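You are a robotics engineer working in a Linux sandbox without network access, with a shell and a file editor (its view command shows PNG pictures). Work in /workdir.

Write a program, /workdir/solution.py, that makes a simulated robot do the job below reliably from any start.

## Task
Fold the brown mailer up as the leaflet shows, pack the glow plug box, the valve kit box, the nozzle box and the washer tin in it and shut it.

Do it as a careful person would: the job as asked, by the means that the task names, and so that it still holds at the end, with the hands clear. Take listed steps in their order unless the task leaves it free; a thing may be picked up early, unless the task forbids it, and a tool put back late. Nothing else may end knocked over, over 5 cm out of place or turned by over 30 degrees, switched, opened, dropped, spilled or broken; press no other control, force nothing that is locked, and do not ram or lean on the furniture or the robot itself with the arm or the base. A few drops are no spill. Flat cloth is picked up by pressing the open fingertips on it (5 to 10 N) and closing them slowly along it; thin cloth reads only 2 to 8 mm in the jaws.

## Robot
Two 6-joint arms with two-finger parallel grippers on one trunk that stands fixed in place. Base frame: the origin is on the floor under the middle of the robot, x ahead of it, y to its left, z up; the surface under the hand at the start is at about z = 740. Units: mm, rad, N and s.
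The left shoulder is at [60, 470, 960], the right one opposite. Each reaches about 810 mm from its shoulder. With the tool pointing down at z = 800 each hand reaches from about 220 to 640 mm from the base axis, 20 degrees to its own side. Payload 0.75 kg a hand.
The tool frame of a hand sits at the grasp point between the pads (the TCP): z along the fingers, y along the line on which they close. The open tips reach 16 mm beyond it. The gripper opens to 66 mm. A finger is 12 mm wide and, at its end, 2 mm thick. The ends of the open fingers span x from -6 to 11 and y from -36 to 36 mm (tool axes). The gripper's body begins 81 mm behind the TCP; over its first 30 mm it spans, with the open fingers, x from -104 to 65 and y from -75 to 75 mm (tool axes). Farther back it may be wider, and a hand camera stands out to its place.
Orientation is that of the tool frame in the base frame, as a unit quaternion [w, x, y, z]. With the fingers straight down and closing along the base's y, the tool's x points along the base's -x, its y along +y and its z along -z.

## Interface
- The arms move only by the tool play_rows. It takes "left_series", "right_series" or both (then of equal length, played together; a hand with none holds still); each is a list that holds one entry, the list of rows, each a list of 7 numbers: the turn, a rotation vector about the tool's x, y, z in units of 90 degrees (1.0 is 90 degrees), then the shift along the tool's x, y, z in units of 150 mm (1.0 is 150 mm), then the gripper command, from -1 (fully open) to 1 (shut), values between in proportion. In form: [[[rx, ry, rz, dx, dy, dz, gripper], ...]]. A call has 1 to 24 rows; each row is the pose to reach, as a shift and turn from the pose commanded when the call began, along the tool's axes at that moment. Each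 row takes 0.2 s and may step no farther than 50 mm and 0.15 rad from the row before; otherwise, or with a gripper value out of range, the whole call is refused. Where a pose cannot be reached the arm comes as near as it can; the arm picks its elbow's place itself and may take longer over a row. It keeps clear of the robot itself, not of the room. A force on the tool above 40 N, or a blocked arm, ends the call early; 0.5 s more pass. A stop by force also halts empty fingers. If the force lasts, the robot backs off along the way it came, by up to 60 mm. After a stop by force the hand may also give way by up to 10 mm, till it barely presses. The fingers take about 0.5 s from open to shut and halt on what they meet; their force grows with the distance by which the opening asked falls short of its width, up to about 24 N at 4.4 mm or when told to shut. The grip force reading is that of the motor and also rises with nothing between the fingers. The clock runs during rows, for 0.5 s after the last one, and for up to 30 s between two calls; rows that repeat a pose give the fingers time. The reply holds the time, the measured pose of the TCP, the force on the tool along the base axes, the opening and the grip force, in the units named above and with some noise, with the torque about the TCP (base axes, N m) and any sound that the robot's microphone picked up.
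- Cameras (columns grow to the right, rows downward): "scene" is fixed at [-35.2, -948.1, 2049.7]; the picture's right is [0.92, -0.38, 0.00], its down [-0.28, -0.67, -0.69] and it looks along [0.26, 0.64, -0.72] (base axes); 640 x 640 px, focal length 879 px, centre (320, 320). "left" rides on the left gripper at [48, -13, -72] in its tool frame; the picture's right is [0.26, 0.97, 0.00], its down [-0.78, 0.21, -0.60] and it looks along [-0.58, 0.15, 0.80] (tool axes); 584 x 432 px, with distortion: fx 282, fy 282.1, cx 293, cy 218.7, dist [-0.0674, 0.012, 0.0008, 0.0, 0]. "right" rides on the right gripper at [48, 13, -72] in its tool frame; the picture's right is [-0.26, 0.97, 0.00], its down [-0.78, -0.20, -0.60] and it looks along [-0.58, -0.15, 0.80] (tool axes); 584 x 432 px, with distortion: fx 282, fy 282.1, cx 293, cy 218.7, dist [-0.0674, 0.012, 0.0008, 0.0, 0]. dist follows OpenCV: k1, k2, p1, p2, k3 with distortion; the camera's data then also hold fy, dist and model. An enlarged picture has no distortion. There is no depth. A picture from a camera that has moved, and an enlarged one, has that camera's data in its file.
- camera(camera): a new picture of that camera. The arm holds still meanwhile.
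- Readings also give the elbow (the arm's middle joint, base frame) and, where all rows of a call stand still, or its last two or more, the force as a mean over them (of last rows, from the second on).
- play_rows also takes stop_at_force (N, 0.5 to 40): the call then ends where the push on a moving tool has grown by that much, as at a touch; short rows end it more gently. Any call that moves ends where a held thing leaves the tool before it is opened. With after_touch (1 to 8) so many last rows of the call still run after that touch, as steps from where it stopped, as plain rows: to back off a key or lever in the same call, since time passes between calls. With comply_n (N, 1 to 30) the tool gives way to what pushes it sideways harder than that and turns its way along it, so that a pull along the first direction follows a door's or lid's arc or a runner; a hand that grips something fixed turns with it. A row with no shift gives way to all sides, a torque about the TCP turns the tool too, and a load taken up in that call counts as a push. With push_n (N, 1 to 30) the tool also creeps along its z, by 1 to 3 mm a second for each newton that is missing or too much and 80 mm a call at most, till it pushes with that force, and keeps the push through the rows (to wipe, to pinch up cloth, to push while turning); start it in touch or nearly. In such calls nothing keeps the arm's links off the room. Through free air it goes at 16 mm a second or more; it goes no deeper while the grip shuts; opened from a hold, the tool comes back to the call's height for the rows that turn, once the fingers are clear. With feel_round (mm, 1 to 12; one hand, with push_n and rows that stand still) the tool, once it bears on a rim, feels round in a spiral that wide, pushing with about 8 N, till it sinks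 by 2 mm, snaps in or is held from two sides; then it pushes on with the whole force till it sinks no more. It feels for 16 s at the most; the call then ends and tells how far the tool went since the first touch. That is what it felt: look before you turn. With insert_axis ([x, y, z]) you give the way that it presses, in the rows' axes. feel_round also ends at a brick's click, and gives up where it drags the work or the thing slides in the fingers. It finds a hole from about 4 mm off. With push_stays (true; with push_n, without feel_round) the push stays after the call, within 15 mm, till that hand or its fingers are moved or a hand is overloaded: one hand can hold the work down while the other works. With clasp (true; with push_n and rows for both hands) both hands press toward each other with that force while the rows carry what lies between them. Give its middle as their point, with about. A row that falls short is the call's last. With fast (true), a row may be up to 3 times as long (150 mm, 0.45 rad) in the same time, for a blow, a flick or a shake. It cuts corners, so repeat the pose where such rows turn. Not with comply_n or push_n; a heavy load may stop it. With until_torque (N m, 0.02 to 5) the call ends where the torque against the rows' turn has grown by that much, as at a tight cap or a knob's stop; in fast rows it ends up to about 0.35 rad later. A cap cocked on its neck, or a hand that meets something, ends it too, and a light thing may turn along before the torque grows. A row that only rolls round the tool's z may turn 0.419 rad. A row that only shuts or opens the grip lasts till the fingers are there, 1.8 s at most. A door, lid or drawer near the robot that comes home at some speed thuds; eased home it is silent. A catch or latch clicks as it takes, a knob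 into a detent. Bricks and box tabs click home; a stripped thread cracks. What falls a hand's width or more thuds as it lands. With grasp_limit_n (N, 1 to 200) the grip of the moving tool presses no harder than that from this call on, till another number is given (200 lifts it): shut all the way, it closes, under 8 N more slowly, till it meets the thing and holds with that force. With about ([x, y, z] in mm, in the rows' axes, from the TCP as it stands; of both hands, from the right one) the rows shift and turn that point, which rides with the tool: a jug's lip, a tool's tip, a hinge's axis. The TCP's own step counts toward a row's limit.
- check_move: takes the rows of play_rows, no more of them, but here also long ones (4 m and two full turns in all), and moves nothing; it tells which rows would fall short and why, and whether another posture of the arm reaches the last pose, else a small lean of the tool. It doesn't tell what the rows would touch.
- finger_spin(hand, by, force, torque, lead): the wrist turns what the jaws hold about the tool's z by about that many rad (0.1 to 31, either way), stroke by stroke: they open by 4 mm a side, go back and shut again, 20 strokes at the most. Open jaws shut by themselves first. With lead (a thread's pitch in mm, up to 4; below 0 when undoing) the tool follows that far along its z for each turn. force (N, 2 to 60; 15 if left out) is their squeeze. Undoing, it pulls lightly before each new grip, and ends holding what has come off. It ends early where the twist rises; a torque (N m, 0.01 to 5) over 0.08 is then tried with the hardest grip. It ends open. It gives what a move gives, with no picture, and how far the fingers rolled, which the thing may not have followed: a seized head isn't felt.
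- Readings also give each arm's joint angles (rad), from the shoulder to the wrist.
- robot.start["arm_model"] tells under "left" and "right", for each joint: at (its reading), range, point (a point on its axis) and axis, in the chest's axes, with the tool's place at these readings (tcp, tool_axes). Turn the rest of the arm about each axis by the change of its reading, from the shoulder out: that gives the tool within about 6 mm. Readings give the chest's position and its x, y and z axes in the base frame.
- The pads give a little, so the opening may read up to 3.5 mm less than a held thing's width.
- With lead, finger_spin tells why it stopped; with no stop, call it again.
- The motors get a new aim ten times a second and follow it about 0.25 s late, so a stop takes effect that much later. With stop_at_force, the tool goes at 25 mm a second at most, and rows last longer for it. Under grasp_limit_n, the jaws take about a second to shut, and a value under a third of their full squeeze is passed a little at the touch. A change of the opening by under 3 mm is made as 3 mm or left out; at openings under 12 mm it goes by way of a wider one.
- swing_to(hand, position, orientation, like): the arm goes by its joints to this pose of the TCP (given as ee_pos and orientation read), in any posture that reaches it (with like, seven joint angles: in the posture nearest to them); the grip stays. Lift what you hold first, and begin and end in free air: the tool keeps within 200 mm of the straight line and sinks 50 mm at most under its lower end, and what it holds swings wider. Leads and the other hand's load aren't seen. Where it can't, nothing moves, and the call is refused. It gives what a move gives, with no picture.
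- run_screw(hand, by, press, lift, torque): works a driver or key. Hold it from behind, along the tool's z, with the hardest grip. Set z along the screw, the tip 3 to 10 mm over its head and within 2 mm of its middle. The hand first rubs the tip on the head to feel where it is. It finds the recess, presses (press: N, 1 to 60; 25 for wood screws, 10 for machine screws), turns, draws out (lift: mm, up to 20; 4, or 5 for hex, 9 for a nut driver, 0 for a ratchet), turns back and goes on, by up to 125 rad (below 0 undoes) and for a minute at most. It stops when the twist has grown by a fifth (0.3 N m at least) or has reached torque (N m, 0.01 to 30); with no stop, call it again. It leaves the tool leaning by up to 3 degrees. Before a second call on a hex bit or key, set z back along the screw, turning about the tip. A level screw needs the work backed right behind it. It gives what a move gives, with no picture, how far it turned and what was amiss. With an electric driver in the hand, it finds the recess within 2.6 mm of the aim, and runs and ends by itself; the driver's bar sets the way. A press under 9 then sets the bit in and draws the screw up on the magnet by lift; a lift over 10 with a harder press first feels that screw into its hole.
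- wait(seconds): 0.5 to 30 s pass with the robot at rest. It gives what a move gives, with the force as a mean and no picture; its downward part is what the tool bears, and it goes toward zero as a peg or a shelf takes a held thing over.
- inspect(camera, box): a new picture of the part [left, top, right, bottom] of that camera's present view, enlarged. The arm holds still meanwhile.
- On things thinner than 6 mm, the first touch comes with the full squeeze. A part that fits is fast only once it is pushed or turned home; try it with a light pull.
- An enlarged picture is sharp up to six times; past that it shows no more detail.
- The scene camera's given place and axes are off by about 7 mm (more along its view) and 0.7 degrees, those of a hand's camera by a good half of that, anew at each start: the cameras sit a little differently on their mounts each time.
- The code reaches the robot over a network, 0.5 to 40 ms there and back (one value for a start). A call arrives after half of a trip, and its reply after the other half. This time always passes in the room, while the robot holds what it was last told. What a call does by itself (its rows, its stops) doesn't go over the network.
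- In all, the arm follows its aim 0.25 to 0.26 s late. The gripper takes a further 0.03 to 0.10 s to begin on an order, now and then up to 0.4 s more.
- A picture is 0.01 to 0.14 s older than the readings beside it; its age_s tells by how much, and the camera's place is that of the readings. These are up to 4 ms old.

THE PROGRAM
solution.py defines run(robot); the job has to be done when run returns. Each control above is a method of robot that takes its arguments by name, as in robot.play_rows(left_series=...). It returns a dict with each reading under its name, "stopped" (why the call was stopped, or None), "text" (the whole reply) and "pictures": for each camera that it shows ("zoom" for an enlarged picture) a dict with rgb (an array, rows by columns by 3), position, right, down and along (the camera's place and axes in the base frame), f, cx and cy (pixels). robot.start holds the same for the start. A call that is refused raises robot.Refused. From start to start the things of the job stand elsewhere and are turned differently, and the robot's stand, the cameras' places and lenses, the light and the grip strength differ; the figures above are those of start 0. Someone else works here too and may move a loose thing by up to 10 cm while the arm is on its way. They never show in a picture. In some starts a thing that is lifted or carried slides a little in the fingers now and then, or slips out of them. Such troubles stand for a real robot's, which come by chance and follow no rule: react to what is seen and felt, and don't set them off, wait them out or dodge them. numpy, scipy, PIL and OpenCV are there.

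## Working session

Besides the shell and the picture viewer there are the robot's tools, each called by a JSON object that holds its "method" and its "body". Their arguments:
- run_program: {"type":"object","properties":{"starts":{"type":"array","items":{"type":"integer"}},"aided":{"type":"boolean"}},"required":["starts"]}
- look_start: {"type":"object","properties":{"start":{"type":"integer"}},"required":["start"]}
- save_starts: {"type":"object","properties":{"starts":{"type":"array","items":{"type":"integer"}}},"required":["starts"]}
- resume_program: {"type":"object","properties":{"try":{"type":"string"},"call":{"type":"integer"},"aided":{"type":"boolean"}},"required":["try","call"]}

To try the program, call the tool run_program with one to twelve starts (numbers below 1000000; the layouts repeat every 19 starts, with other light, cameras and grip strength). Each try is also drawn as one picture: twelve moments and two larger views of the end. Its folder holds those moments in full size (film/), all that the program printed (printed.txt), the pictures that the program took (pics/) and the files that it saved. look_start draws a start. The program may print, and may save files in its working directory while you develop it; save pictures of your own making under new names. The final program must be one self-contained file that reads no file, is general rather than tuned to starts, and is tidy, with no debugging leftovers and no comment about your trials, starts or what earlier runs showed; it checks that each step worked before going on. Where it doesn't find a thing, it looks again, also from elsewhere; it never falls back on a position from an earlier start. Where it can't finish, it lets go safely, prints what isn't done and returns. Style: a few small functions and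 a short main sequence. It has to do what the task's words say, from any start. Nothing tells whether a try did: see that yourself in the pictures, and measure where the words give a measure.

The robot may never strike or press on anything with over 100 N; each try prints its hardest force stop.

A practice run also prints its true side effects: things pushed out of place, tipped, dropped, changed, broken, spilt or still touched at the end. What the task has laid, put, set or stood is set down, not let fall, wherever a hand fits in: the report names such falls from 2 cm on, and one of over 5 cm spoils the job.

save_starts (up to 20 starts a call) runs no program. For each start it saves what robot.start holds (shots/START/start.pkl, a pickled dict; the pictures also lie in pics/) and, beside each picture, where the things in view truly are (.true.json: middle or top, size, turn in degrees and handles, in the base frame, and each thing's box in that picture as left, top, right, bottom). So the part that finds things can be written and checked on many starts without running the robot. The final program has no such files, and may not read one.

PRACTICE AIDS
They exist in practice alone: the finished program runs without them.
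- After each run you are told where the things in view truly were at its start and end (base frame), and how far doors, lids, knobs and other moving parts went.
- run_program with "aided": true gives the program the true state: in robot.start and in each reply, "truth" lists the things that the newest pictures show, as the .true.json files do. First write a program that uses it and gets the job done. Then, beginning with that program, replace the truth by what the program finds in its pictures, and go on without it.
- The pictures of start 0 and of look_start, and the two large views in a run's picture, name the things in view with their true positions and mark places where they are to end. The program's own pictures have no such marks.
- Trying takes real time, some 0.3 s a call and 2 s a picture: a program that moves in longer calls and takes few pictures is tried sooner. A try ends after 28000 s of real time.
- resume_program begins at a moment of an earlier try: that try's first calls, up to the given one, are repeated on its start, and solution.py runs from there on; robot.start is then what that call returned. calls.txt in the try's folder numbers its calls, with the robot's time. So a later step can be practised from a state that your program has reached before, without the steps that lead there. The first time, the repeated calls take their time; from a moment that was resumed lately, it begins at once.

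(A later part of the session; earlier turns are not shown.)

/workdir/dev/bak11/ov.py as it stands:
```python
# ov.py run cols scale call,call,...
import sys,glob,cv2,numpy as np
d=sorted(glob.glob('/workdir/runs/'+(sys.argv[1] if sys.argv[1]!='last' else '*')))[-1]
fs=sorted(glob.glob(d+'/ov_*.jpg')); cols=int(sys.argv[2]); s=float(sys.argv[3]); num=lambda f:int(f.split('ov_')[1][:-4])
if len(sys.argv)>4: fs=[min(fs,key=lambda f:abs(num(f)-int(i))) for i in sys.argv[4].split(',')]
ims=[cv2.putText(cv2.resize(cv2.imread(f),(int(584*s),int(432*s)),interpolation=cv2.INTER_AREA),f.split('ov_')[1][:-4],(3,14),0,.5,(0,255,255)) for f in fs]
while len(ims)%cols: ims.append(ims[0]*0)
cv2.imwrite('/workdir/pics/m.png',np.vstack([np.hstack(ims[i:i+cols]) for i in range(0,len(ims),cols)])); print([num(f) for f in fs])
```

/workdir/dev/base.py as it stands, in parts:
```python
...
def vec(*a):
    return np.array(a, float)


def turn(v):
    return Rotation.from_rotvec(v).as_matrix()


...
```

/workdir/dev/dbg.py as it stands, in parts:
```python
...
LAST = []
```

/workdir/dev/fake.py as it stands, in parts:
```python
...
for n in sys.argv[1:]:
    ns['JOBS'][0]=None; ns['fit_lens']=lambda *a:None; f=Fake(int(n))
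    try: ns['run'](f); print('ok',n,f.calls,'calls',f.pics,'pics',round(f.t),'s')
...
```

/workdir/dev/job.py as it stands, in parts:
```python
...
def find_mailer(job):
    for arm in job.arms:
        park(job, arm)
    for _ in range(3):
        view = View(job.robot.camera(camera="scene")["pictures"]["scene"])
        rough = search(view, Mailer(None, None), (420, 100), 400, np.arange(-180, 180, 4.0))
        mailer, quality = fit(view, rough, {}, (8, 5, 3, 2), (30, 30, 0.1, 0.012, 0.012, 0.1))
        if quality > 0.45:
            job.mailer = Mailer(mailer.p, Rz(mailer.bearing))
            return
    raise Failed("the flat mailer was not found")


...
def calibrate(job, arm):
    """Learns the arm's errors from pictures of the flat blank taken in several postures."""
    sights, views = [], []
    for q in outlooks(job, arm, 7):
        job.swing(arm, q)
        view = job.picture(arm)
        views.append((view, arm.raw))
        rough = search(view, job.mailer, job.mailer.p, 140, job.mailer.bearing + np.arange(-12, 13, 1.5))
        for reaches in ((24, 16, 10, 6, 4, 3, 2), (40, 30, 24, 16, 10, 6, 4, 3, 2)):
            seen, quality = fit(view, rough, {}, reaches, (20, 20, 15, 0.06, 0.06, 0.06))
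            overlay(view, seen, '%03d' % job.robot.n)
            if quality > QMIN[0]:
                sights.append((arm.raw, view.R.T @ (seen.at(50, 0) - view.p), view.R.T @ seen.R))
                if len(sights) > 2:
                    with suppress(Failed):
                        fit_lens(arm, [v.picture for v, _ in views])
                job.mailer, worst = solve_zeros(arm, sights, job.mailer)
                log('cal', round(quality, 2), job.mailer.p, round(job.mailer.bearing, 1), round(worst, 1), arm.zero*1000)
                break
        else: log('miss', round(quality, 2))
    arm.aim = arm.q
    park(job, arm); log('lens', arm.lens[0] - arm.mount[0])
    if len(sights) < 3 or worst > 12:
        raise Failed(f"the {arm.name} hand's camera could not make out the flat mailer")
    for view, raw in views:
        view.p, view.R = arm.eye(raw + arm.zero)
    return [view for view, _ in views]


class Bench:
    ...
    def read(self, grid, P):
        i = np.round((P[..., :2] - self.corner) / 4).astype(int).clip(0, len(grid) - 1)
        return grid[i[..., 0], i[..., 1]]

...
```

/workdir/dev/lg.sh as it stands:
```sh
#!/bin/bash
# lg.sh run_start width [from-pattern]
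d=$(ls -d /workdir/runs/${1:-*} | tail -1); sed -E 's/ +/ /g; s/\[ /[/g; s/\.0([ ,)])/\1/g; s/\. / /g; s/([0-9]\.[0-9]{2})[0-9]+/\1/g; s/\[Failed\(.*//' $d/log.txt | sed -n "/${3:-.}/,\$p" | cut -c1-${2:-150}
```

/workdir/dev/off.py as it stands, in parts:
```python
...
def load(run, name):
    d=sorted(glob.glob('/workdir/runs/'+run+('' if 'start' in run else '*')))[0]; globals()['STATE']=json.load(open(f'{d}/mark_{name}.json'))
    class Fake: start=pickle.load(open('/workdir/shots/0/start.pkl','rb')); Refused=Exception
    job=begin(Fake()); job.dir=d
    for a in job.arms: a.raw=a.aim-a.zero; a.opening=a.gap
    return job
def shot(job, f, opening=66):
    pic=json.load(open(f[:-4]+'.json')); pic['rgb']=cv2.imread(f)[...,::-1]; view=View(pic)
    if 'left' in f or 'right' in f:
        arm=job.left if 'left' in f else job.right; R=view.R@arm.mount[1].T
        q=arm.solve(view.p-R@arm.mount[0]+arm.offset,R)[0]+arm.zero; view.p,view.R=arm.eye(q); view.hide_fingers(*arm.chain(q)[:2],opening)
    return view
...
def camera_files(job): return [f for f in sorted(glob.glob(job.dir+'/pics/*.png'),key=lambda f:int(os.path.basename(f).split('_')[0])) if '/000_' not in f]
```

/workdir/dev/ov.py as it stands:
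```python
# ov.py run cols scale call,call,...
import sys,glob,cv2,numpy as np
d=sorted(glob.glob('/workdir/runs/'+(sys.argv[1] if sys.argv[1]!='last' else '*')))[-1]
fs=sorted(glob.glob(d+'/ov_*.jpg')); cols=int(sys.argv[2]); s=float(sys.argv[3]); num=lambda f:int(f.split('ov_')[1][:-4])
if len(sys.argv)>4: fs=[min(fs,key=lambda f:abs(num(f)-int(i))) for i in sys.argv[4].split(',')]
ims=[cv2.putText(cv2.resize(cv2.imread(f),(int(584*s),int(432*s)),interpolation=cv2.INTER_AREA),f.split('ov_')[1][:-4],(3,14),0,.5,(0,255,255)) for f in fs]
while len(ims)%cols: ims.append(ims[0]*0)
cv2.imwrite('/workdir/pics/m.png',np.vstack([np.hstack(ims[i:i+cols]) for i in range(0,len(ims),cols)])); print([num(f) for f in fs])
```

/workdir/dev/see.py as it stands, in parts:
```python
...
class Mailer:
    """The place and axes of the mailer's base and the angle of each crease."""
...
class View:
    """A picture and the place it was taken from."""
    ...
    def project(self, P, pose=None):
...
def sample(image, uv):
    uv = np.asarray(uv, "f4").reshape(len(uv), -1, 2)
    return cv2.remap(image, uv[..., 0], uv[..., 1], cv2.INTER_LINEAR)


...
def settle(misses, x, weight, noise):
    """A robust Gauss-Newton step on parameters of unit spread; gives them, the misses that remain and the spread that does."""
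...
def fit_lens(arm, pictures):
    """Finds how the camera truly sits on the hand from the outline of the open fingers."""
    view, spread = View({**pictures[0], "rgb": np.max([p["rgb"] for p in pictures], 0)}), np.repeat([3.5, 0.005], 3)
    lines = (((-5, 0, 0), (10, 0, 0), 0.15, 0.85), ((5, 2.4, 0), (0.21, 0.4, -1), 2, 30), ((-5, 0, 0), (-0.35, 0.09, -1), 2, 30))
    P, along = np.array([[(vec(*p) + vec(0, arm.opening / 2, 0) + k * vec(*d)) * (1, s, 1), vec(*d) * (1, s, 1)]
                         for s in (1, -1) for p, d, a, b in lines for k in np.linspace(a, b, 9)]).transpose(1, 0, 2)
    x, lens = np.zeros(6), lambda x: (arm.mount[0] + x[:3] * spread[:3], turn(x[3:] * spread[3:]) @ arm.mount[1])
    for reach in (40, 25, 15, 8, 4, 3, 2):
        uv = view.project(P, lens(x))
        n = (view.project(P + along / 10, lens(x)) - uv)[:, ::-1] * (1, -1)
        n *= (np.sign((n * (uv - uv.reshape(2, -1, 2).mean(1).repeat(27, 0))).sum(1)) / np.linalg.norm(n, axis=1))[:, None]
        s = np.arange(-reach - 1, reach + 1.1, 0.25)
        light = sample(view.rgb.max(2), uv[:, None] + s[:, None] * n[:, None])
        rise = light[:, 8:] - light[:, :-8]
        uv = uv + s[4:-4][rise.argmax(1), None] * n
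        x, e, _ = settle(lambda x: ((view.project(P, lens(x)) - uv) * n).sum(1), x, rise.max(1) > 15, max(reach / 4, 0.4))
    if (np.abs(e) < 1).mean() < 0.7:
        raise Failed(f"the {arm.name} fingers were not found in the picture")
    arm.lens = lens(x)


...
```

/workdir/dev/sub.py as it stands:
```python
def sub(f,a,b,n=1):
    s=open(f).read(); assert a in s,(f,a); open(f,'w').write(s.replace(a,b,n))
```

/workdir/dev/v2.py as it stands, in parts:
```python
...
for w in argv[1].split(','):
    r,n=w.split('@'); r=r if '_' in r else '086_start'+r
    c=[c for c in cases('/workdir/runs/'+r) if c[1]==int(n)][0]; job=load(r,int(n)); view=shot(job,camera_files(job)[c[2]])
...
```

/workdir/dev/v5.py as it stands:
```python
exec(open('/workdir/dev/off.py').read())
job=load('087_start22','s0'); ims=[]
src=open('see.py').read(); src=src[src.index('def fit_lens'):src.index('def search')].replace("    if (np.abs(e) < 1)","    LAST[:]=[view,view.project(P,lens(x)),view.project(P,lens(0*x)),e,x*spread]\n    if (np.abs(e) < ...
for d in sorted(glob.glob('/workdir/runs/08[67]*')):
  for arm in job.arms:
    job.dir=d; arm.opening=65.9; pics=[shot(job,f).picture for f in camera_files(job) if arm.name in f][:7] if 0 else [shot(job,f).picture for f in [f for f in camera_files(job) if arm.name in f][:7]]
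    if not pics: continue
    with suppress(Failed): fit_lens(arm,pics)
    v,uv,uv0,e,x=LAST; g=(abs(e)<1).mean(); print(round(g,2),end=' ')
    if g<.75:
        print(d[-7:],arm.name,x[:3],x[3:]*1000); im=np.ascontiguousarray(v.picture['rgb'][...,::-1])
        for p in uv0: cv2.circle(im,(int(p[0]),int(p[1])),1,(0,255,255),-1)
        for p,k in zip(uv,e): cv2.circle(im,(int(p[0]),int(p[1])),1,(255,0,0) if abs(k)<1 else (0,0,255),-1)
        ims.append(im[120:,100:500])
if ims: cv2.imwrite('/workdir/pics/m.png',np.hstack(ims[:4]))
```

View /workdir/pics/m.png

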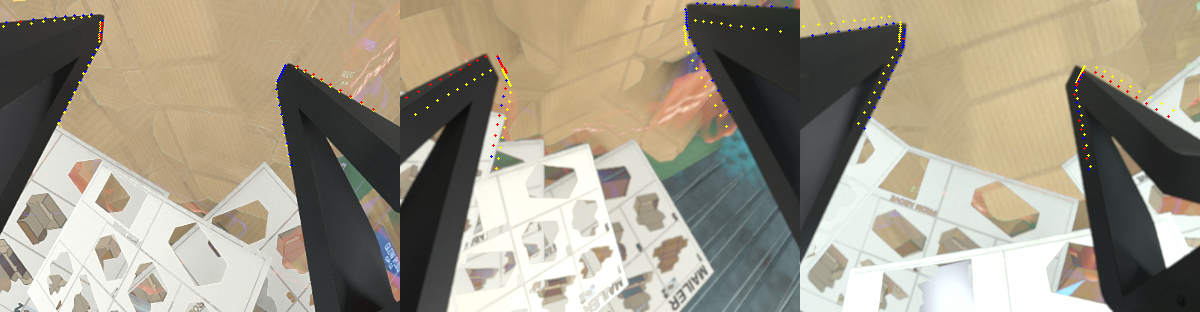

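```bash
cd /workdir/dev; python3 - <<'E'
from sub import sub
s=open('see.py').read()
a=s.index('    x, lens = np.zeros(6), lambda'); b=s.index('def search')
s=s[:a]+'''    lens, found = lambda x: (arm.mount[0] + arm.mount[1] @ x[:3] * 4, turn(x[3:] * 0.005) @ arm.mount[1]), []
    for x in vec(*product((0, -1.5, 1.5), (0, -1.5, 1.5), (0, -2, 2), [0], [0], [0])):
        for reach in (25, 15, 8, 4, 3, 2):
            uv = view.project(P, lens(x))
            n = (view.project(P + along / 10, lens(x)) - uv)[:, ::-1] * (1, -1)
            n *= (np.sign((n * (uv - uv.reshape(2, -1, 2).mean(1).repeat(27, 0))).sum(1)) / np.linalg.norm(n, axis=1))[:, None]
            s = np.arange(-reach - 1, reach + 1.1, 0.25)
            light = sample(view.rgb, uv[:, None] + s[:, None] * n[:, None]).max(2)
            rise = light[:, 8:] - light[:, :-8]
            uv = uv + s[4:-4][rise.argmax(1), None] * n
            x, e, _ = settle(lambda x: ((view.project(P, lens(x)) - uv) * n).sum(1), x, rise.max(1) > 15, max(reach / 4, 0.4))
        found.append(((1 / (1 + e * e)).mean(), lens(x)))
    share, arm.lens = max(found + [(0.6, arm.lens)], key=lambda f: f[0]); LAST[:] = [share]


'''+s[b:]
s=s.replace('''    view, spread = View({**pictures[0], "rgb": np.max([p["rgb"] for p in pictures], 0)}), np.repeat([3.5, 0.005], 3)''','''    view = View({**pictures[0], "rgb": np.max([p["rgb"] for p in pictures], 0)})''')
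open('see.py','w').write(s)
sub('job.py','''                if len(sights) > 2:
                    with suppress(Failed):
                        fit_lens(arm, [v.picture for v, _ in views])
''','''                if len(sights) > 2:
                    fit_lens(arm, [v.picture for v, _ in views])
''')
sub('job.py','if len(sights) < 3 or worst > 12:','if arm.lens is arm.mount or len(sights) < 3 or worst > 12:')
sub('job.py','if quality > 0.45:\n            job.mailer = Mailer(mailer.p, Rz','if quality > 0.2:\n            job.mailer = Mailer(mailer.p, Rz')
sub('fake.py',"ns['fit_lens']=lambda *a:None","ns['fit_lens']=lambda a,p:setattr(a,'lens',(*a.mount,)[:1]+a.mount[1:])")
open('v5.py','w').write('''exec(open('/workdir/dev/off.py').read())
import time
job=load('087_start22','s0'); t=time.time()
for d in sorted(glob.glob('/workdir/runs/08[67]*')):
  for arm in job.arms:
    job.dir=d; arm.opening=65.9; pics=[shot(job,f).picture for f in [f for f in camera_files(job) if arm.name in f][:7]]
    if not pics: continue
    arm.lens=arm.mount; fit_lens(arm,pics); print('%.2f'%LAST[0],end=' ')
    if LAST[0]<.85 or d[-2:] in ('30','33'): print(d[-7:],arm.name,arm.lens[0]-arm.mount[0])
print(time.time()-t)
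''')
E
python3 v5.py; for s in 25 29 33; do echo "== $s"; ./lg.sh 087_start$s 110 "mark s2" | grep -Ev "^(go|@|look|lifter|there|way|  why| why)" | head -42; done
```

```text
0.93 0.79 _start1 right [-1.5 -1.9 -2.2]
0.91 0.92 0.92 0.87 0.92 0.92 0.92 0.92 0.92 0.92 0.75 _start3 left [-0.6 -0.3 -0.9]
0.91 0.93 0.87 0.92 0.91 0.95 0.92 0.86 0.94 0.93 0.90 0.93 0.83 start22 right [ 2.6  1.4 -2. ]
0.94 0.80 start23 right [ 3.1  0.1 -3.1]
0.93 0.91 0.89 0.91 0.92 0.91 0.85 0.93 0.92 start30 right [ 6.7  3.5 -5.5]
0.91 0.84 start32 right [-6.2 -1.3  0.4]
0.91 start33 left [ 5.5  0.  -7.8]
0.93 start33 right [-0.3  1.2 -0.3]
7.97540020942688
== 25
== mark s2 100 208.6
here [388.6 210.5 740 ] 20 inf [0.9 0.9] 
choose 0.55 [34, 0, 0, -1]
 #111 y=213
gripped 1.9
 #112 FW=80 x=349 y=199 yaw=8
 #113 x=315 y=182 yaw=-10
here [324.5 179.2 740 ] -10 0.93 [0.3 0.3 0.7 1.4 1.1 1 1.2] 
choose 0.33 [50, 7, -90, 0]
 #127 LBE=62
 #128 LBE=28
gauge back earL 28 0.6 28.1
choose 0.34 [50, 7, -90, 0]
 #138 LBE=80
 #139 LBE=39
gauge back earL 37 0.6 38.7
choose 0.7 [15, -90, 0]
choose 1.42 [18, -6, -30, 1]
 #154 LBE=44
 #155 LBE=56
gripped 1.9
 #156 BW=34
 #157 LBE=38 BW=74
 #158 LBE=30 BW=94
 #160 BW=44
gauge back 42 0.7 44.4
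choose 1.07 [44, 0, -90, 0]
 #172 LIW=41 LWT=8
 #173 LIW=16 LWT=1
gauge innerL 21 1.5 16.2
choose 1.09 [44, 4, -90, 0]
 #183 LIW=60 LWT=5
 #184 LIW=28 LWT=0
gauge innerL 27 1.3 27.9
thread 17.38 [(1.8, 50, 70, 25), (7.8, 50, 70, 25), (2.6, 75, 70, 25), (1.3, 62, 50, -5), (1, 62, 50, -5), (0.
thread 6.68 [(1.6, 40, 70, -170), (1.7, 50, 70, -170), (1.1, 50, 70, -170), (0.7, 62, 70, -155), (0.5, 62, 70,
 #192 LOW=-7 BW=106 ROW=2 RLW=-7 L=-3 x=302 y=185 z=745 yaw=-7 tilt=2
 #193 LOW=-2 BW=98 L=-1 x=286 y=188 z=742 yaw=-3 tilt=0
 #194 ROW=0
 #195 BW=51 RLW=-1 L=1
gauge back 50 0.9 50.8
thread 8.83 [(1.3, 75, 62, 17), (3.1, 75, 62, 17), (1.2, 75, 62, 17), (0.7, 62, 62, 2), (0.5, 62, 42, -13), (0
== 29
== mark s2 93 187.5
here [392.3 174.3 740 ] 9 2.98 [0.6 0.6 3.5 2.2 1.4 1.2] 
choose 0.36 [34, 0, 0, -1]
 #104 FW=81 x=399
gripped 1.8
 #105 x=365 y=169 yaw=3
 #106 x=321 y=158 yaw=-6
here [316.2 152.4 740 ] -6 1.03 [0.4 0.4 0.7 1.5 1.1 1.1 1.2] 
choose 0.4 [50, 7, -90, 0]
 #121 LBE=26
gauge back earL 25 0.7 26.0
choose 0.41 [50, 7, -90, 0]
 #132 LBE=78
 #133 LBE=38
 #134 x=318
gauge back earL 38 0.8 37.7
choose 0.73 [15, -75, 0]
choose 1.78 [18, -6, -30, 1]
 #147 LBE=45
 #148 LBE=56
gripped 1.8
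 #149 BW=34
 #150 LBE=38
 #151 LBE=30
gauge back 42 1.2 34.5
choose 1.47 [50, 0, -80, 0]
 #167 LIW=50 LWT=6
 #168 LIW=24 LWT=0
 #170 BW=44
gauge innerL 18 2.7 23.3
gauge innerL 22 1.4 23.3
choose 1.15 [44, 4, -90, 0]
 #180 LIW=60 LWT=12
 #181 LIW=27 LWT=1
gauge innerL 37 2 27.4
gauge innerL 30 0.8 27.4
thread 16.66 [(1.9, 50, 67, 37), (5.9, 50, 67, 37), (1.7, 75, 67, 22), (2, 62, 67, 7), (1.4, 62, 47, -23), (0.
thread 6.81 [(1.6, 40, 67, 97), (1.7, 40, 67, 97), (1.2, 40, 67, 97), (0.9, 50, 67, 97), (0.4, 50, 47, 82), (0
 #191 ROW=2 BW=106 L=4 z=745 tilt=2
 #192 BW=101 L=1 x=293 y=163 yaw=1
 #193 BW=97 x=290 z=742 tilt=0
 #194 ROW=0 BW=52
== 33
== mark s2 122 209.6
here [399.2 123.1 740 ] 16 inf [1.4 1.4] 
choose 0.3 [34, 0, 0, -1]
gripped 1.9
 #133 x=365 y=117
 #134 x=321 y=103 yaw=10
 #135 x=311 y=98
here [312.4 86.2 740 ] 11 1.38 [0.7 0.7 0.5 1.9 1 1 1 ] 
choose 0.72 [50, 7, 90, 0]
 #145 y=94
 #152 LBE=22 y=87
 #154 LBE=19
gauge back earL 19 0.7 18.9
choose 0.8 [50, 7, 90, 0]
 #160 x=317 y=84
 #163 LBE=73
 #164 LBE=35
gauge back earL 34 0.6 34.7
choose 0.58 [15, -90, 0]
choose 2.78 [18, 0, -30, 1]
 #179 LBE=45
gripped 1.9
 #180 BW=28
 #181 LBE=32
 #182 LBE=28
gauge back 30 0.8 27.9
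choose 4.14 [38, 7, -100, -8]
 #188 BW=31
FAILED the mailer is not where it was
gauge front 79 0.5 81.1
gauge back 31 1.1 30.9
gauge lid -1 1.1 0.1
gauge back earL 18 0.9 26.0
here [320.9 75.3 740 ] 10 3.08 [3.6 0.6 0.3 0.7 0.7 1.1] 
choose 3.6 [44, 7, -100, -8]
 #206 LOW=2 BW=15 FW=79 x=325 z=755 yaw=7 tilt=15
 #207 tilt=17
 #208 BW=17
 #209 LBE=73 BW=25 z=752 tilt=11
 #210 LBE=37 BW=19 FW=72 z=759 tilt=18
 #211 LOW=1 BW=24 x=291 y=87 z=764 yaw=10 tilt=24
gauge back earL 32 5.9 36.5
```

```bash
cd /workdir/dev; for s in 21; do echo "== $s"; ./lg.sh 087_start$s 150 "mark s3" | grep -Ev "^(go|lifter|there|way|  why| why|gripped)" | sed -E 's/^(thread [0-9.]+).*/\1/' | tr '\n' ';' | cut -c1-3300; done;  for s in 20 22; do echo; echo "== $s"; ./lg.sh 087_start$s 150 "mark s3" | grep -B3 -A1 -E "^pinch" | grep -Ev "^(go|@)" | head -15 | cut -c1-135; done
```

```text
== 21
== mark s3 227 560.6;here [317.4 192 740 ] 7 inf [1.3 1.4] ;@227;@230;choose 1.64 [34, 0, 0, -1];@232;look 0.82 33 [1.8 -1.1 1.3] 0.3; #237 yaw=10; #238 BW=79 x=358 y=208 yaw=2; #239 FW=77 x=405 y=214 yaw=-9; #240 x=448 y=224 yaw=-19; #241 x=476 y=228 yaw=-25;@244;look 0.73 196 [0.5 0.5 -0.9] 0.9;look 0.73 194 [0.5 0.5 -1 ] 0.9;here [470.6 215.4 740 ] -26 2.71 [1 0.6 0.7 0.6 2.1 0.1 0.8 3.2] ;@246;choose 0.95 [30, -120, 180];@248;look 0.91 61 [2.9 2.1 -0.7] -0.5;thread 7.25;@253;look 0.66 85 [-3.7 -0.8 0.4] 0.7; #258 LBE=114 BW=72; #259 LBE=155; #261 LBE=89;@262;look 0.83 218 [-1.2 1.1 -2.3] -0.7;gauge back earL 89 0.6 88.6;thread 11.21;@264;look 0.79 52 [1.7 -3.9 1.9] 0.1; #267 LFE=3 FW=85; #268 LFE=90; #269 LFE=158 FW=73; #271 LFE=91;@272;look 0.87 258 [-0.5 0.7 0.1] 0.1;gauge front earL 92 0.8 90.7;choose 0.25 [37, 8, 8, 1];@274;look 0.9 64 [-1 1.6 -0.6] -0.4; #278 LIW=46 LWT=7 LOW=5; #279 LIW=55 LWT=9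; #280 LWT=10 LOW=31 ROW=2 z=746 tilt=3; #281 LIW=32 LWT=4 LOW=84; #282 LOW=89; #284 LWT=1 LOW=46 ROW=-0 z=742 tilt=0;choose 1.1 [-11, 20, 8, 1];@285;look 0.73 141 [0.4 2 0.7] 0.7; #289 LOW=55; #290 LIW=8 LOW=63; #291 LIW=10 LWT=34 LOW=52; #292 LIW=9 LWT=81 LOW=33; #293 LIW=10 LWT=62 LOW=55; #294 LWT=58 LOW=58; #296 LIW=18 LWT=43 LOW=45;thread 0.34;thread 0.47;@297;look 0.8 116 [0.9 0.6 2.4] -0.1; #301 FW=92; #303 FW=83;thread 3.43;@304;look 0.85 52 [0.1 1.6 -1.4] -0.6; #309 LLW=-5 BW=92 L=4; #310 TF=2; #311 LLW=-1 BW=82 L=1;choose 2.91 [0, -24, -1];@312;look 0.64 74 [0.8 -2.3 -2.2] 0.6; TXT 316 818.9 ['stopped in row 24 (left hand): the held thing left the tool; the commanded pose is now the measured one'] stopped in row 24 (left han; #316 LIW=90 LWT=77 LOW=89; #317 LIW=100 LWT=71 LBE=93; TXT 318 822.6 ['stopped in row 5 (left hand): the held thing left the tool; the commanded pose is now the measured one'] stopped in row 5 (left hand); #318 LIW=110 LBE=90; #319 LIW=105; #321 LIW=109 x=473;pinch 828.4 tips [-1.1 93.5 26.9] [-1.1 85.1 26.8] err [-1.1 0.6 0.7] F [-8.1 -1.8 8.4] T [0.4 -1.1 -0.5] op 8.4 24.9;pinch 832.9 tips [-1.1 92.5 26.5] [-1.1 84.1 26.5] err [-1.1 -0.4 0.4] F [-5.4 -1.8 5.6] T [0.2 -0.9 -0.6] op 8.4 25.2;pinch 837.6 tips [-1.1 92.9 26 ] [-1.1 84.5 25.9] err [-1.1 0 -0.1] F [-2.6 -0.7 7.2] T [-0 1.2 -0.6] op 8.4 25.4; #325 LIW=88 LWT=62 x=477 y=234; #326 LIW=65 LWT=44 LOW=52 LFE=88 LBE=87 x=469;FAILED the side wall's tabs did not click home;@328;@331;@334;look 0.71 198 [-12.1 3.7 1.2] 0.9;look 0.7 217 [-12.9 2.9 0.3] 1.1;gauge front 83 0.5 82.8;gauge back 81 0.7 82.0;gauge lid 1 0.7 0.8;gauge front earL 93 6 88.0;gauge back earL 87 6 86.8;gauge outerL 51 1 51.7;gauge topL 50 4.6 44.5;gauge innerL 55 3.9 64.8;@336;look 0.74 254 [-1.2 -0.3 -1.3] 0.2;look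 0.74 256 [-1.1 -0.3 -1.3] 0.2;gauge front earL 94 5.4 88.0;gauge back earL 87 6 86.8;gauge topL 49 2.8 44.5;gauge innerL 59 3.3 64.8;@338;look 0.77 289 [2.9 -2.9 0.9] 0.3;gauge front earL 92 1.6 88.0;gauge back earL 87 6 86.8;gauge innerL 57 3.5 64.8;@341;look 0.72 227 [-2.2 2.5 1.2] 0.1;look 0.72 229 [-2.2 2.5 1.3] 0.1;gauge back earL 89 3 86.8;here [462.3 225.9 740 ] -25 inf [0.9 0.1 0.8] ;@343;choose 0.04 [34, 0, 0, -1];@345;look 0.89 41 [1.3 -2.5 0.3] 0.4; #351 x=451 y=200 yaw=-33;@354;look 0.76 218 [1.1 -0.4 -0.5] 0.4;here [444.8 188.3 740 ] -34 1.43 [0.7 0.1 0.8 1.9] ;

== 20
 #288 LIW=89 LWT=75 LOW=89 LFE=89
 #289 LIW=102 LWT=72
 #290 LIW=117 LWT=63
pinch 738.5 tips [4.3 92.2 31.9] [4.2 84.1 31.8] err [4.3 -0.5 5.8] F [8.7 -1.1 7.4] T [0.7 1.9 -0.2] op 8.1 24.8
 #291 LWT=66
pinch 743.1 tips [3.5 92.8 31.5] [3.4 84.5 31.5] err [3.5 -0 5.5] F [7.2 -1.1 8.2] T [0.8 1.6 0 ] op 8.3 24.8
 #292 LIW=113
pinch 747.6 tips [3.4 93 31 ] [3.4 84.7 31 ] err [3.4 0.2 4.9] F [5.2 -1.4 8.2] T [0.9 -0.6 -1.2] op 8.3 24.8
 #294 LIW=92 LWT=62
--
 TXT 343 860.1 ['stopped in row 4 (left hand): the held thing left the tool; the commanded pose is now the measured one'] stopped in ro
 #343 LIW=110
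 #346 LIW=118 LWT=62 ROW=-2
pinch 866.1 tips [-15 92.6 27.2] [-15 84.3 27.1] err [0 -0.2 1.1] F [4.4 -0.8 7.4] T [0.7 0.4 0.1] op 8.3 22.9
pinch 870.7 tips [-15.3 93.2 26.3] [-15.3 84.9 26.3] err [-0.3 0.4 0.2] F [4.6 -0.5 5 ] T [0.7 -1.2 0.2] op 8.3 22.2

== 22
 #334 LIW=83 LWT=82 LOW=90
 #335 LIW=102 LWT=72
 #336 LIW=106
pinch 862.5 tips [-12 94.3 29.4] [-12.1 86.1 29.3] err [2.9 1.6 3.3] F [-2.9 -0.8 7.5] T [0.7 -1.6 -1.2] op 8.2 24.7
 TXT 337 867 ['heard: click, click'] None
 #337 LIW=101 LWT=80 FW=87 ROW=-1
pinch 867 tips [-14 94.5 28 ] [-14 85.9 28 ] err [1 1.5 1.9] F [-0.7 -0.4 4.5] T [1.1 -1.3 -0.5] op 8.6 24.8
== mark s4 340 870.2
--
 #500 RIW=90 RWT=77
 TXT 501 1257.4 ['heard: click, click'] None
 #501 RIW=98 RWT=83
pinch 1257.4 tips [-2.9 -96.4 28.7] [-2.9 -88.2 28.6] err [-2.9 -3.7 2.5] F [-5.4 0.4 9.5] T [-2.3 -3.9 -0.5] op 8.2 29.4
== mark s6 504 1260.6
```

```bash
cd /workdir/dev; ./lg.sh 087_start22 120 "mark s8" | grep -Ev "^(go|lifter|there|way|  why| why|@|grip |put |hover)" | sed -E 's/^(thread [0-9.]+).*/\1/' | tr '\n' ';' | cut -c1-3800; for s in 27 32; do echo; echo "== $s"; ./lg.sh 087_start$s 100 "mark s3" | grep -E "^(here|way|there|FAILED)" | head -16 | tr '\n' ';'; done
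```

```text
== mark s8 534 1334.9;here [375.3 171.2 740 ] 170 inf [] ;choose 0 [34, 0, 0, -1];look 0.42 34 [-0.9 -0.5 -0.2] -0.1;gripped 1.7; #542 x=370 y=208 yaw=183; #543 x=361 y=249 yaw=199; #544 x=358 y=270 yaw=206;look 0.68 251 [0.2 0.6 1.1] -0.0;look 0.68 250 [0.3 0.6 1.1] 0.0;here [360 263.4 740 ] -155 0.95 [1.5 0.2 0.4 0.4 0.4 0.5 0.8 0.3 0.9 0 ] ;transfer glow plug box 5.9 right (-12, 0, -22) (-12, 60, array([380., 40., 740.]));close [0.8] [1.1 0 0 ] 0.0; #555 glt=4; #556 glz=846 glt=12; #557 glx=376 gly=47 glz=824 glt=9; #558 glz=750 glt=0;transfer glow plug box 0.4 left (0, 0, 0) (0, 0, None);close [0.6] [-4.1 1.4 -0.1] 0.0; #569 glz=838; #570 glx=411 gly=177 glz=1012 glt=17; #571 glx=376 gly=279 glz=828 glt=24;look 0.1 3 [0 -0.5 -0.1] 0.0; #573 glx=349 gly=263 glz=757; #574 glz=753 glt=0; #575 glx=346;transfer washer tin 3.8 right (12, 180, 0) (12, 260, array([376.2, 41.9, 740 ]));close [0.5] [-2.4 1.3 0 ] 0.0; #582 wax=488 way=-164 waz=845; #583 wax=418 way=-17 waz=835 wat=19; #584 wax=375 way=50 waz=830 wat=0; #585 waz=749;transfer washer tin 0.7 left (24, 180, 0) (24, 180, None);close [0.2] [-1.3 3.8 -0.1] 0.0; #596 waz=837; #597 wax=413 way=196 waz=994 wat=39; #598 wax=373 way=284 waz=830 wat=1;look 0.58 78 [-4.2 -0.3 3 ] 0.2; #600 x=364 y=273 glx=328 gly=252 wax=354 way=272 waz=753;transfer nozzle box 3.8 left (-24, 180, 11) (-24, 0, None);close [0.3] [-0.9 0.7 0 ] 0.0; #606 noy=-101 not=5; #607 noz=852; #608 nox=457 noy=138 noz=956 not=17; #609 nox=351 noy=312 noz=834 not=15;look 0.42 53 [-1.8 -2.4 -3.3] 0.9; #611 nox=338 noy=316 noz=756 not=13; #612 noz=753 not=0;transfer valve kit box 4.6 right (-24, 0, 0) (-24, 60, array([376.2, 41.9, 740 ]));close [0.5] [0.5 1.7 0 ] 2.0; #622 vaz=852; #623 vax=373 vay=46 vaz=831; #625 vaz=755; #626 vaz=749;transfer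 valve kit box 0.5 left (12, 0, 0) (12, 180, None);close [0.6] [-2.7 -1.6 -0.3] -2.0; #636 vax=376 vaz=836; #637 vax=406 vay=239 vaz=938 vat=24; #638 vax=387 vay=248 vaz=837 vat=10;look 0.34 33 [2.6 0.5 -3.5] 0.2; #640 vay=231 vaz=757; #641 vaz=752 vat=0;== mark s9 642 1587.6;here [363.7 265.5 740 ] -155 0.40 [0.9 0 ] ;choose 0.91 [30, 0, -15, 1];look 0.61 51 [0.5 -1.2 -3.2] 0.5; #648 L=-4 TF=-0;gripped 1.7; #649 BW=91 L=11 TF=34 x=356 y=270 nox=333 vax=382 vay=228 glx=321 wax=347; #650 TF=67; #652 L=1 TF=35;look 0.75 255 [5.5 0.3 1.3] -0.5;look 0.72 247 [7.3 -0.3 0.5] -0.9;gauge flap 35 0.5 34.9;choose 0 [0, 0, -1];look 0.84 121 [-0.9 -2.8 -0.5] -0.0; #659 L=36 TF=111; #660 L=86 TF=41 x=349 nox=327 vax=376 glx=314 gly=248 wax=342 way=268; #662 L=51 TF=47;look 0.37 137 [8.8 -1 2 ] 0.1;look 0.49 155 [8.7 -1 1.8] 0.1;gauge lid 54 1.1 50.8;look 0.44 193 [6.7 0.4 1.2] 0.3;look 0.48 174 [6.6 0.4 0.9] 0.5;gauge lid 36 3.6 50.8;look 0.43 125 [6 2.4 0.6] 0.7;look 0.48 193 [5.5 3 -0.2] 1.0;gauge lid 50 0.6 50.8;look 0.26 64 [6.7 -2 -0.5] 0.2;look 0.42 80 [5.7 2.1 0 ] 0.6;gauge lid 46 1.4 50.8;look 0.5 213 [6.3 1.2 1.6] 0.2;look 0.62 228 [4.7 3.2 2.9] 0.4;gauge lid 53 0.5 50.8;choose 0 [0, 0, -1];look 0.28 58 [0.8 1.1 -3 ] -0.0; #676 TF=64; #677 L=64 x=325 y=258 nox=303 noy=306 vax=353 vay=216 glx=291 gly=238 wax=319 way=259; #678 L=87 TF=40; #680 L=53 TF=47;look 0.07 30 [2.5 -5.9 -3 ] 0.3;look 0.52 167 [30.2 -4.8 -0.5] 0.2;gauge lid 50 0.9 52.8;look 0.11 52 [1.6 -5.4 -2.7] 0.3;look 0.32 151 [27.8 -5 -2.5] 0.4;gauge lid 29 0.9 52.8;look 0.07 25 [-1.3 -3.6 -3.4] 0.2;look 0.34 150 [27.1 -3.2 -3.9] 1.1;gauge lid 40 1 52.8;look 0.15 31 [-0.2 -3.8 -3 ] 0.5;look 0.31 55 [25.2 -4.5 -3.1] 3.5;gauge lid 50 1.4 52.8;look 0.11 46 [0.6 -3.8 -3.4] 0.2;look 0.54 164 [27.6 -4 -4.2] 0.4;gauge lid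 52 0.8 52.8;choose 0 [0, 0, -1];look 0.29 54 [-0.6 0.3 0.6] 0.1; #693 L=55 TF=64; #694 L=67 x=303 y=247 nox=281 noy=296 vax=331 vay=205 glx=269 gly=227 wax=298 way=249; #695 L=87 TF=35; #697 L=54 TF=47;look 0.0

== 27
here [298.1 195.2 740 ] 11 inf [1.4 2.1] ;way [396 192 740.] -19 -30 0.0;there 1.5 3.23 [0.7 0.6 0.3 0.6 3.2 0.2 0.6 2.2] ;way [420 216 740.] -14 -25 0.0;there 1.5 3.23 [0.6 0.6 0.5 2.6 3.2 0.1 0.6 5.8] ;way [444 240 740.] -9 -20 0.0;there 1.5 3.23 [0.6 0.8 0.6] ;way [372 168 740.] -24 -35 0.0;there 1.5 3.23 [0.8 0.6 0.2 0.6 3.2 0.3 0.6 2.2] ;way [360 204 740.] -19 -30 0.0;there 1.6 3.14 [0.6 0.6 0.5 0.9 3.1 0.4 0.5 2.3] ;way [384 228 740.] -14 -25 0.0;there 1.6 3.14 [0.6 0.7 0.6] ;way [396 228 740.] -24 -35 0.0;there 1.6 3.14 [0.6 0.6 0.6 0.8 3.2 0.2 0.6 2.2] ;FAILED the left hand was stopped (out of reach);
== 32
here [316 276.2 740 ] 14 inf [1.3 1.8] ;way [396 288 740.] -11 -25 0.0;there 0.9 2.66 [1.1 0.4 0.3 0.7 2.7 0.2 0.4 2.5] ;way [408 276 740.] -21 -35 0.0;there 0.9 2.66 [1 0.5 0.2 0.6 2.8 0.2 0.6 2.5] ;way [360 276 740.] -16 -30 0.0;there 1 2.62 [1.2 0.5 0.4 0.7 2.6 0.4 0.4 2.6] ;way [420 264 740.] -31 -45 0.0;there 0.9 2.62 [0.9 0.5 0.1 0.6 2.8 0.1 0.6 1.1] ;way [372 264 740.] -26 -40 0.0;there 1 2.62 [1.4 0.5 0.2 0.6 2.7 0.1 0.5 2.5] ;here [359.4 274.7 740 ] -16 2.86 [1.2 0.4 0.4 0.4 3.4 0.4 0.4 2.7] ;way [396 288 740.] -11 5 0.0;there 0.9 2.86 [1.2 0.4 0.3 0.4 3.4 0.2 0.4 2.7] ;way [408 276 740.] -21 -5 0.0;there 0.9 2.86 [1.1 0.5 0.2 0.3 3.5 0.2 0.5 2.6] ;
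```

```bash
cd /workdir/dev; python3 ov.py 087_start22 3 .7 657,664,666,668,670,672; sed -n 655,663p ../runs/087_start22/calls.txt | tr '\n' ';'; ./lg.sh 085_start0 140 | grep -E "^( #|pinch)" | tail -22; grep -n "course = \[(lid - 2" -A2 bak10/lid.py | cut -c1-260
```

```text
[657, 664, 666, 669, 669, 671]
655 1611.7 s camera;656 1616.3 s play_rows;657 1616.3 s camera;658 1617.7 s play_rows;659 1623.2 s play_rows;660 1628.5 s play_rows;661 1630.6 s play_rows;662 1632.6 s play_rows;663 1636.4 s play_rows; #688 TF=53 L=11
pinch 1480.3 tips [41.3 0.8 171.4] [2.4 0.7 176.9] err [1.5 0.7 5.4] F [6.7 -6.9 3.1] T [1 1.9 -0.6] op 39.3 0.7
 #690 TF=84
pinch 1481.7 tips [36.3 0.8 152 ] [-3 0.7 157.9] err [-0.9 0.7 5.3] F [0.1 0.6 7.2] T [1.8 2.4 0 ] op 39.7 1.4
 #692 TF=122 L=14
pinch 1483.4 tips [32.5 0.1 139.6] [7.1 0 142.2] err [2.6 0.1 4.5] F [1.5 0.4 4.8] T [0 -0.2 -1 ] op 25.5 3.1
 #693 TF=118
 #694 TF=120 L=30 vax=363
pinch 1485 tips [9.7 0.2 128.3] [-19.4 -0.1 121.6] err [1.9 0.1 5.2] F [3.5 -4.7 0.4] T [-0.1 1 -0.6] op 29.8 3.5
 #696 TF=118 L=54
pinch 1486.3 tips [-11.7 -1.4 105.6] [-38.1 -1.5 90.9] err [-2.2 -1.4 3.6] F [-0.6 -0.1 7.1] T [1.5 0.4 0.6] op 30.2 4.2
 #698 TF=104 L=70 x=415 nox=418 vax=371 glx=443 wax=405
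pinch 1487.6 tips [-16.4 -1.6 85.9] [-44 -1.7 65.7] err [-1.3 -1.6 2.9] F [-1.5 -1.1 5.1] T [0.5 0.6 -0.6] op 34.2 2.6
pinch 1489 tips [-9.2 -1.2 84.9] [-60.8 -1.6 63.4] err [4.7 -1.4 5 ] F [0.1 1.3 -0.8] T [0.7 -1.4 1.3] op 55.9 0.8
 #702 TF=100 L=77
pinch 1490.3 tips [-12.4 -1.7 74.5] [-75.4 -2.2 60.8] err [3.5 -1.9 3.2] F [-1.6 6.6 3 ] T [-0.9 -1.4 -0 ] op 64.4 1.1
 #704 L=80
pinch 1491.7 tips [-14.3 -1.7 70.5] [-78.1 -2.1 69.5] err [4.8 -1.9 8.9] F [-3.4 9.7 13.2] T [2.1 -4.7 1.8] op 63.8 0.0
 #705 RFE=90
pinch 1493 tips [-14.1 -1.9 70.1] [-77.7 -2.1 71.1] err [4.8 -2 9.6] F [-5.2 9.8 20.7] T [3.1 -6.8 2.7] op 63.6 0.0
pinch 1494.4 tips [-14 -1.9 70.1] [-77.6 -2.2 71.1] err [4.9 -2 9.6] F [-4.6 9.6 20.6] T [3.1 -6.7 2.6] op 63.6 0.2
pinch 1495.7 tips [-13.9 -1.9 70.1] [-77.5 -2.2 71.1] err [5 -2.1 9.6] F [-4.2 9 20.8] T [2.9 -6.9 2.3] op 63.6 0.0
55:    course = [(lid - 2, flap - 8, 10, 70, 0), (lid + 8, 65, 6, 70, 0), (lid + 10, 95, 3, 68, 0), (lid + 12, 120, -2, 68, 0), (35, 120, -3, 68, 0), (55, 120, -3, 64, 0),
56-              (70, 115, -3, 55, 0), (75, 75, 0, 0, 0), (82, 40, 0, 0, 0), (90, 0, 0, 0, 0), *[(91, -6, 0, -5, 12)] * 3]
57-    pinch(job, "flap", (33, 0, 34), course, product(range(-30, 31, 10), [0]), ["front"])
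```

View /workdir/pics/m.png

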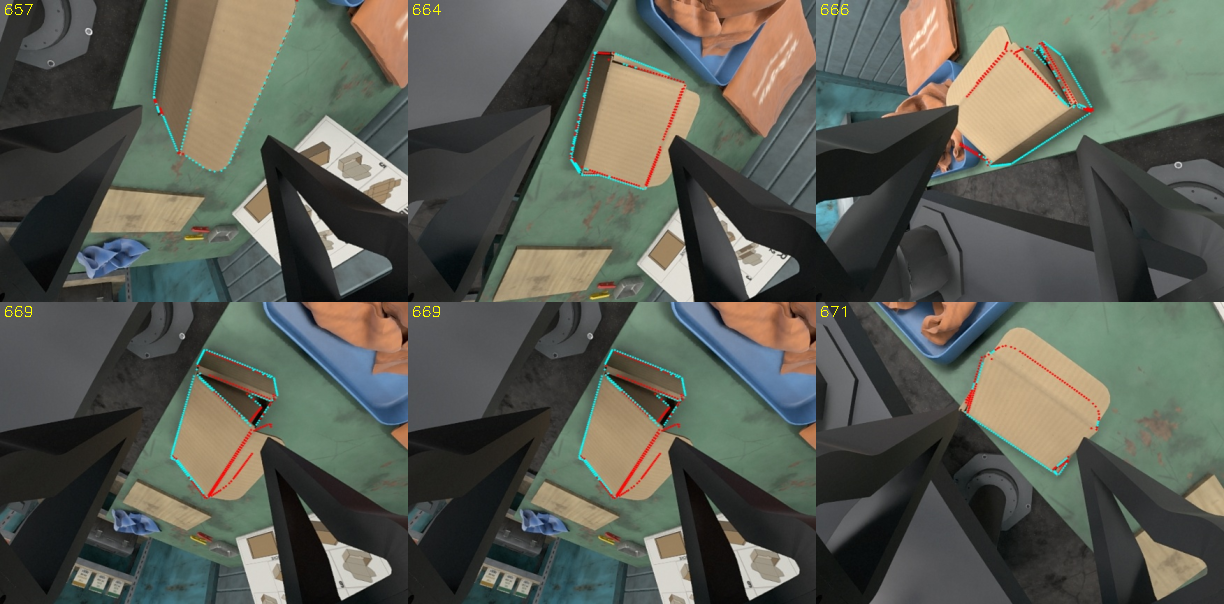

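```bash
cd /workdir/dev; grep -h "out of reach" ../runs/087*/log.txt | grep TXT | cut -c1-260 | head -3; cut -c1-330 /tmp/s6b.txt | grep -v '^$' | sed 's/086_start//; s/ [0-9]*s\]/]/g'; ./lg.sh 087_start32 150 "mark s3" | grep -Ev "^(go|@|way|there|look)" | sed -n 3,16p
```

```text
  TXT 245 689.3 ["left hand out of reach, approached as far as the arm can: row 1 (row 1: the arm would meet the robot's body; short by 8.0 mm and 0.0 rad)"] None
  TXT 252 736.4 ["left hand out of reach, approached as far as the arm can: row 17 (row 17: the arm would meet the robot's body; short by 7.0 mm and 0.017 rad)"] None
  TXT 225 545.1 ["left hand out of reach, approached as far as the arm can: row 4 (row 4: the arm would meet the robot's body; short by 5.0 mm and 0.0 rad)"] None
11: [0 (384,144) r459 b56 0.6] [1 0.9] [2 1.3] [3 (396,156) r459 b14 2.3] [4 (396,144) r468 b30 1.2] [5 (324,120) r438 b224 1.1] [6 0.8] 
13: [0 (360,312) r339 b37 1.7] [1 1.2] [2 1.5] [3 (408,288) r392 b7 2.5] [4 (372,288) r361 b29 1.2] [5 (360,180) r417 b228 1.2] [6 1.0] 
15: [0 0.4] [1 (420,348) r380 b13 2.2] [2 (324,324) r301 b24 1.7] [3 (432,288) r414 b-13 1.8] [4 (384,300) r365 b2 2.8] [5 (348,216) r384 b216 1.1] [6 0.7] 
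19: [0 (396,180) r443 b44 0.3] [1 0.9] [2 (324,180) r392 b56 1.3] [3 (384,180) r434 b20 2.4] [4 (396,192) r436 b28 1.4] [5 (324,156) r410 b228 1.2] [6 1.2] 
2: [0 0.3] [1 (420,192) r454 b59 1.8] [2 (336,192) r391 b46 1.3] [3 (420,204) r447 b3 2.3] [4 (456,228) r464 b12 2.6] [5 (348,168) r417 b227 1.1] [6 1.0] 
3: [0 (444,204) r466 b55 0.4] [1 (396,180) r443 b61 1.4] [2 1.5] [3 (420,180) r462 b19 2.1] [4 (396,192) r435 b30 1.1] [5 (372,156) r442 b225 1.2] [6 0.8] 
4: [0 0.3] [1 (348,276) r347 b57 1.9] [2 1.8] [3 (408,276) r398 b7 2.4] [4 (372,276) r367 b25 1.2] [5 (348,180) r408 b229 1.2] [6 1.0] 
7: [0 0.2] [1 (384,180) r434 b79 1.5] [2 (336,168) r409 b49 1.3] [3 (408,168) r460 b18 2.1] [4 (384,168) r442 b30 1.2] [5 (348,168) r417 b228 1.2] [6 1.1] 
choose 0.99 [34, 0, 0, -1]
 #195 FW=80
gripped 1.7
 #196 x=343 yaw=-5
 #197 x=359 yaw=-15
here [359.4 274.7 740 ] -16 2.86 [1.2 0.4 0.4 0.4 3.4 0.4 0.4 2.7] 
choose 1.18 [15, -90, 0]
choose 6 None
 why (50, -4, -90, 0) 1 ||wingL=16.0|lid=16.0
 why (50, -4, -90, 0) -1 [2.1 3.1 -0.8 2.9]|JUMP[2.1 -3 -0.7 2.7]|JUMP|
 why (50, -4, 90, 0) 1 ||JUMPwingL=3.1|wingL=4.5
 why (50, -4, 90, 0) -1 [2.1 3.1 -0.8 -0.2]|JUMP[2.1 -3 -0.6 -0.4]|JUMP|
FAILED the left hand has no way to get there
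gauge front 77 0.5 79.0
```

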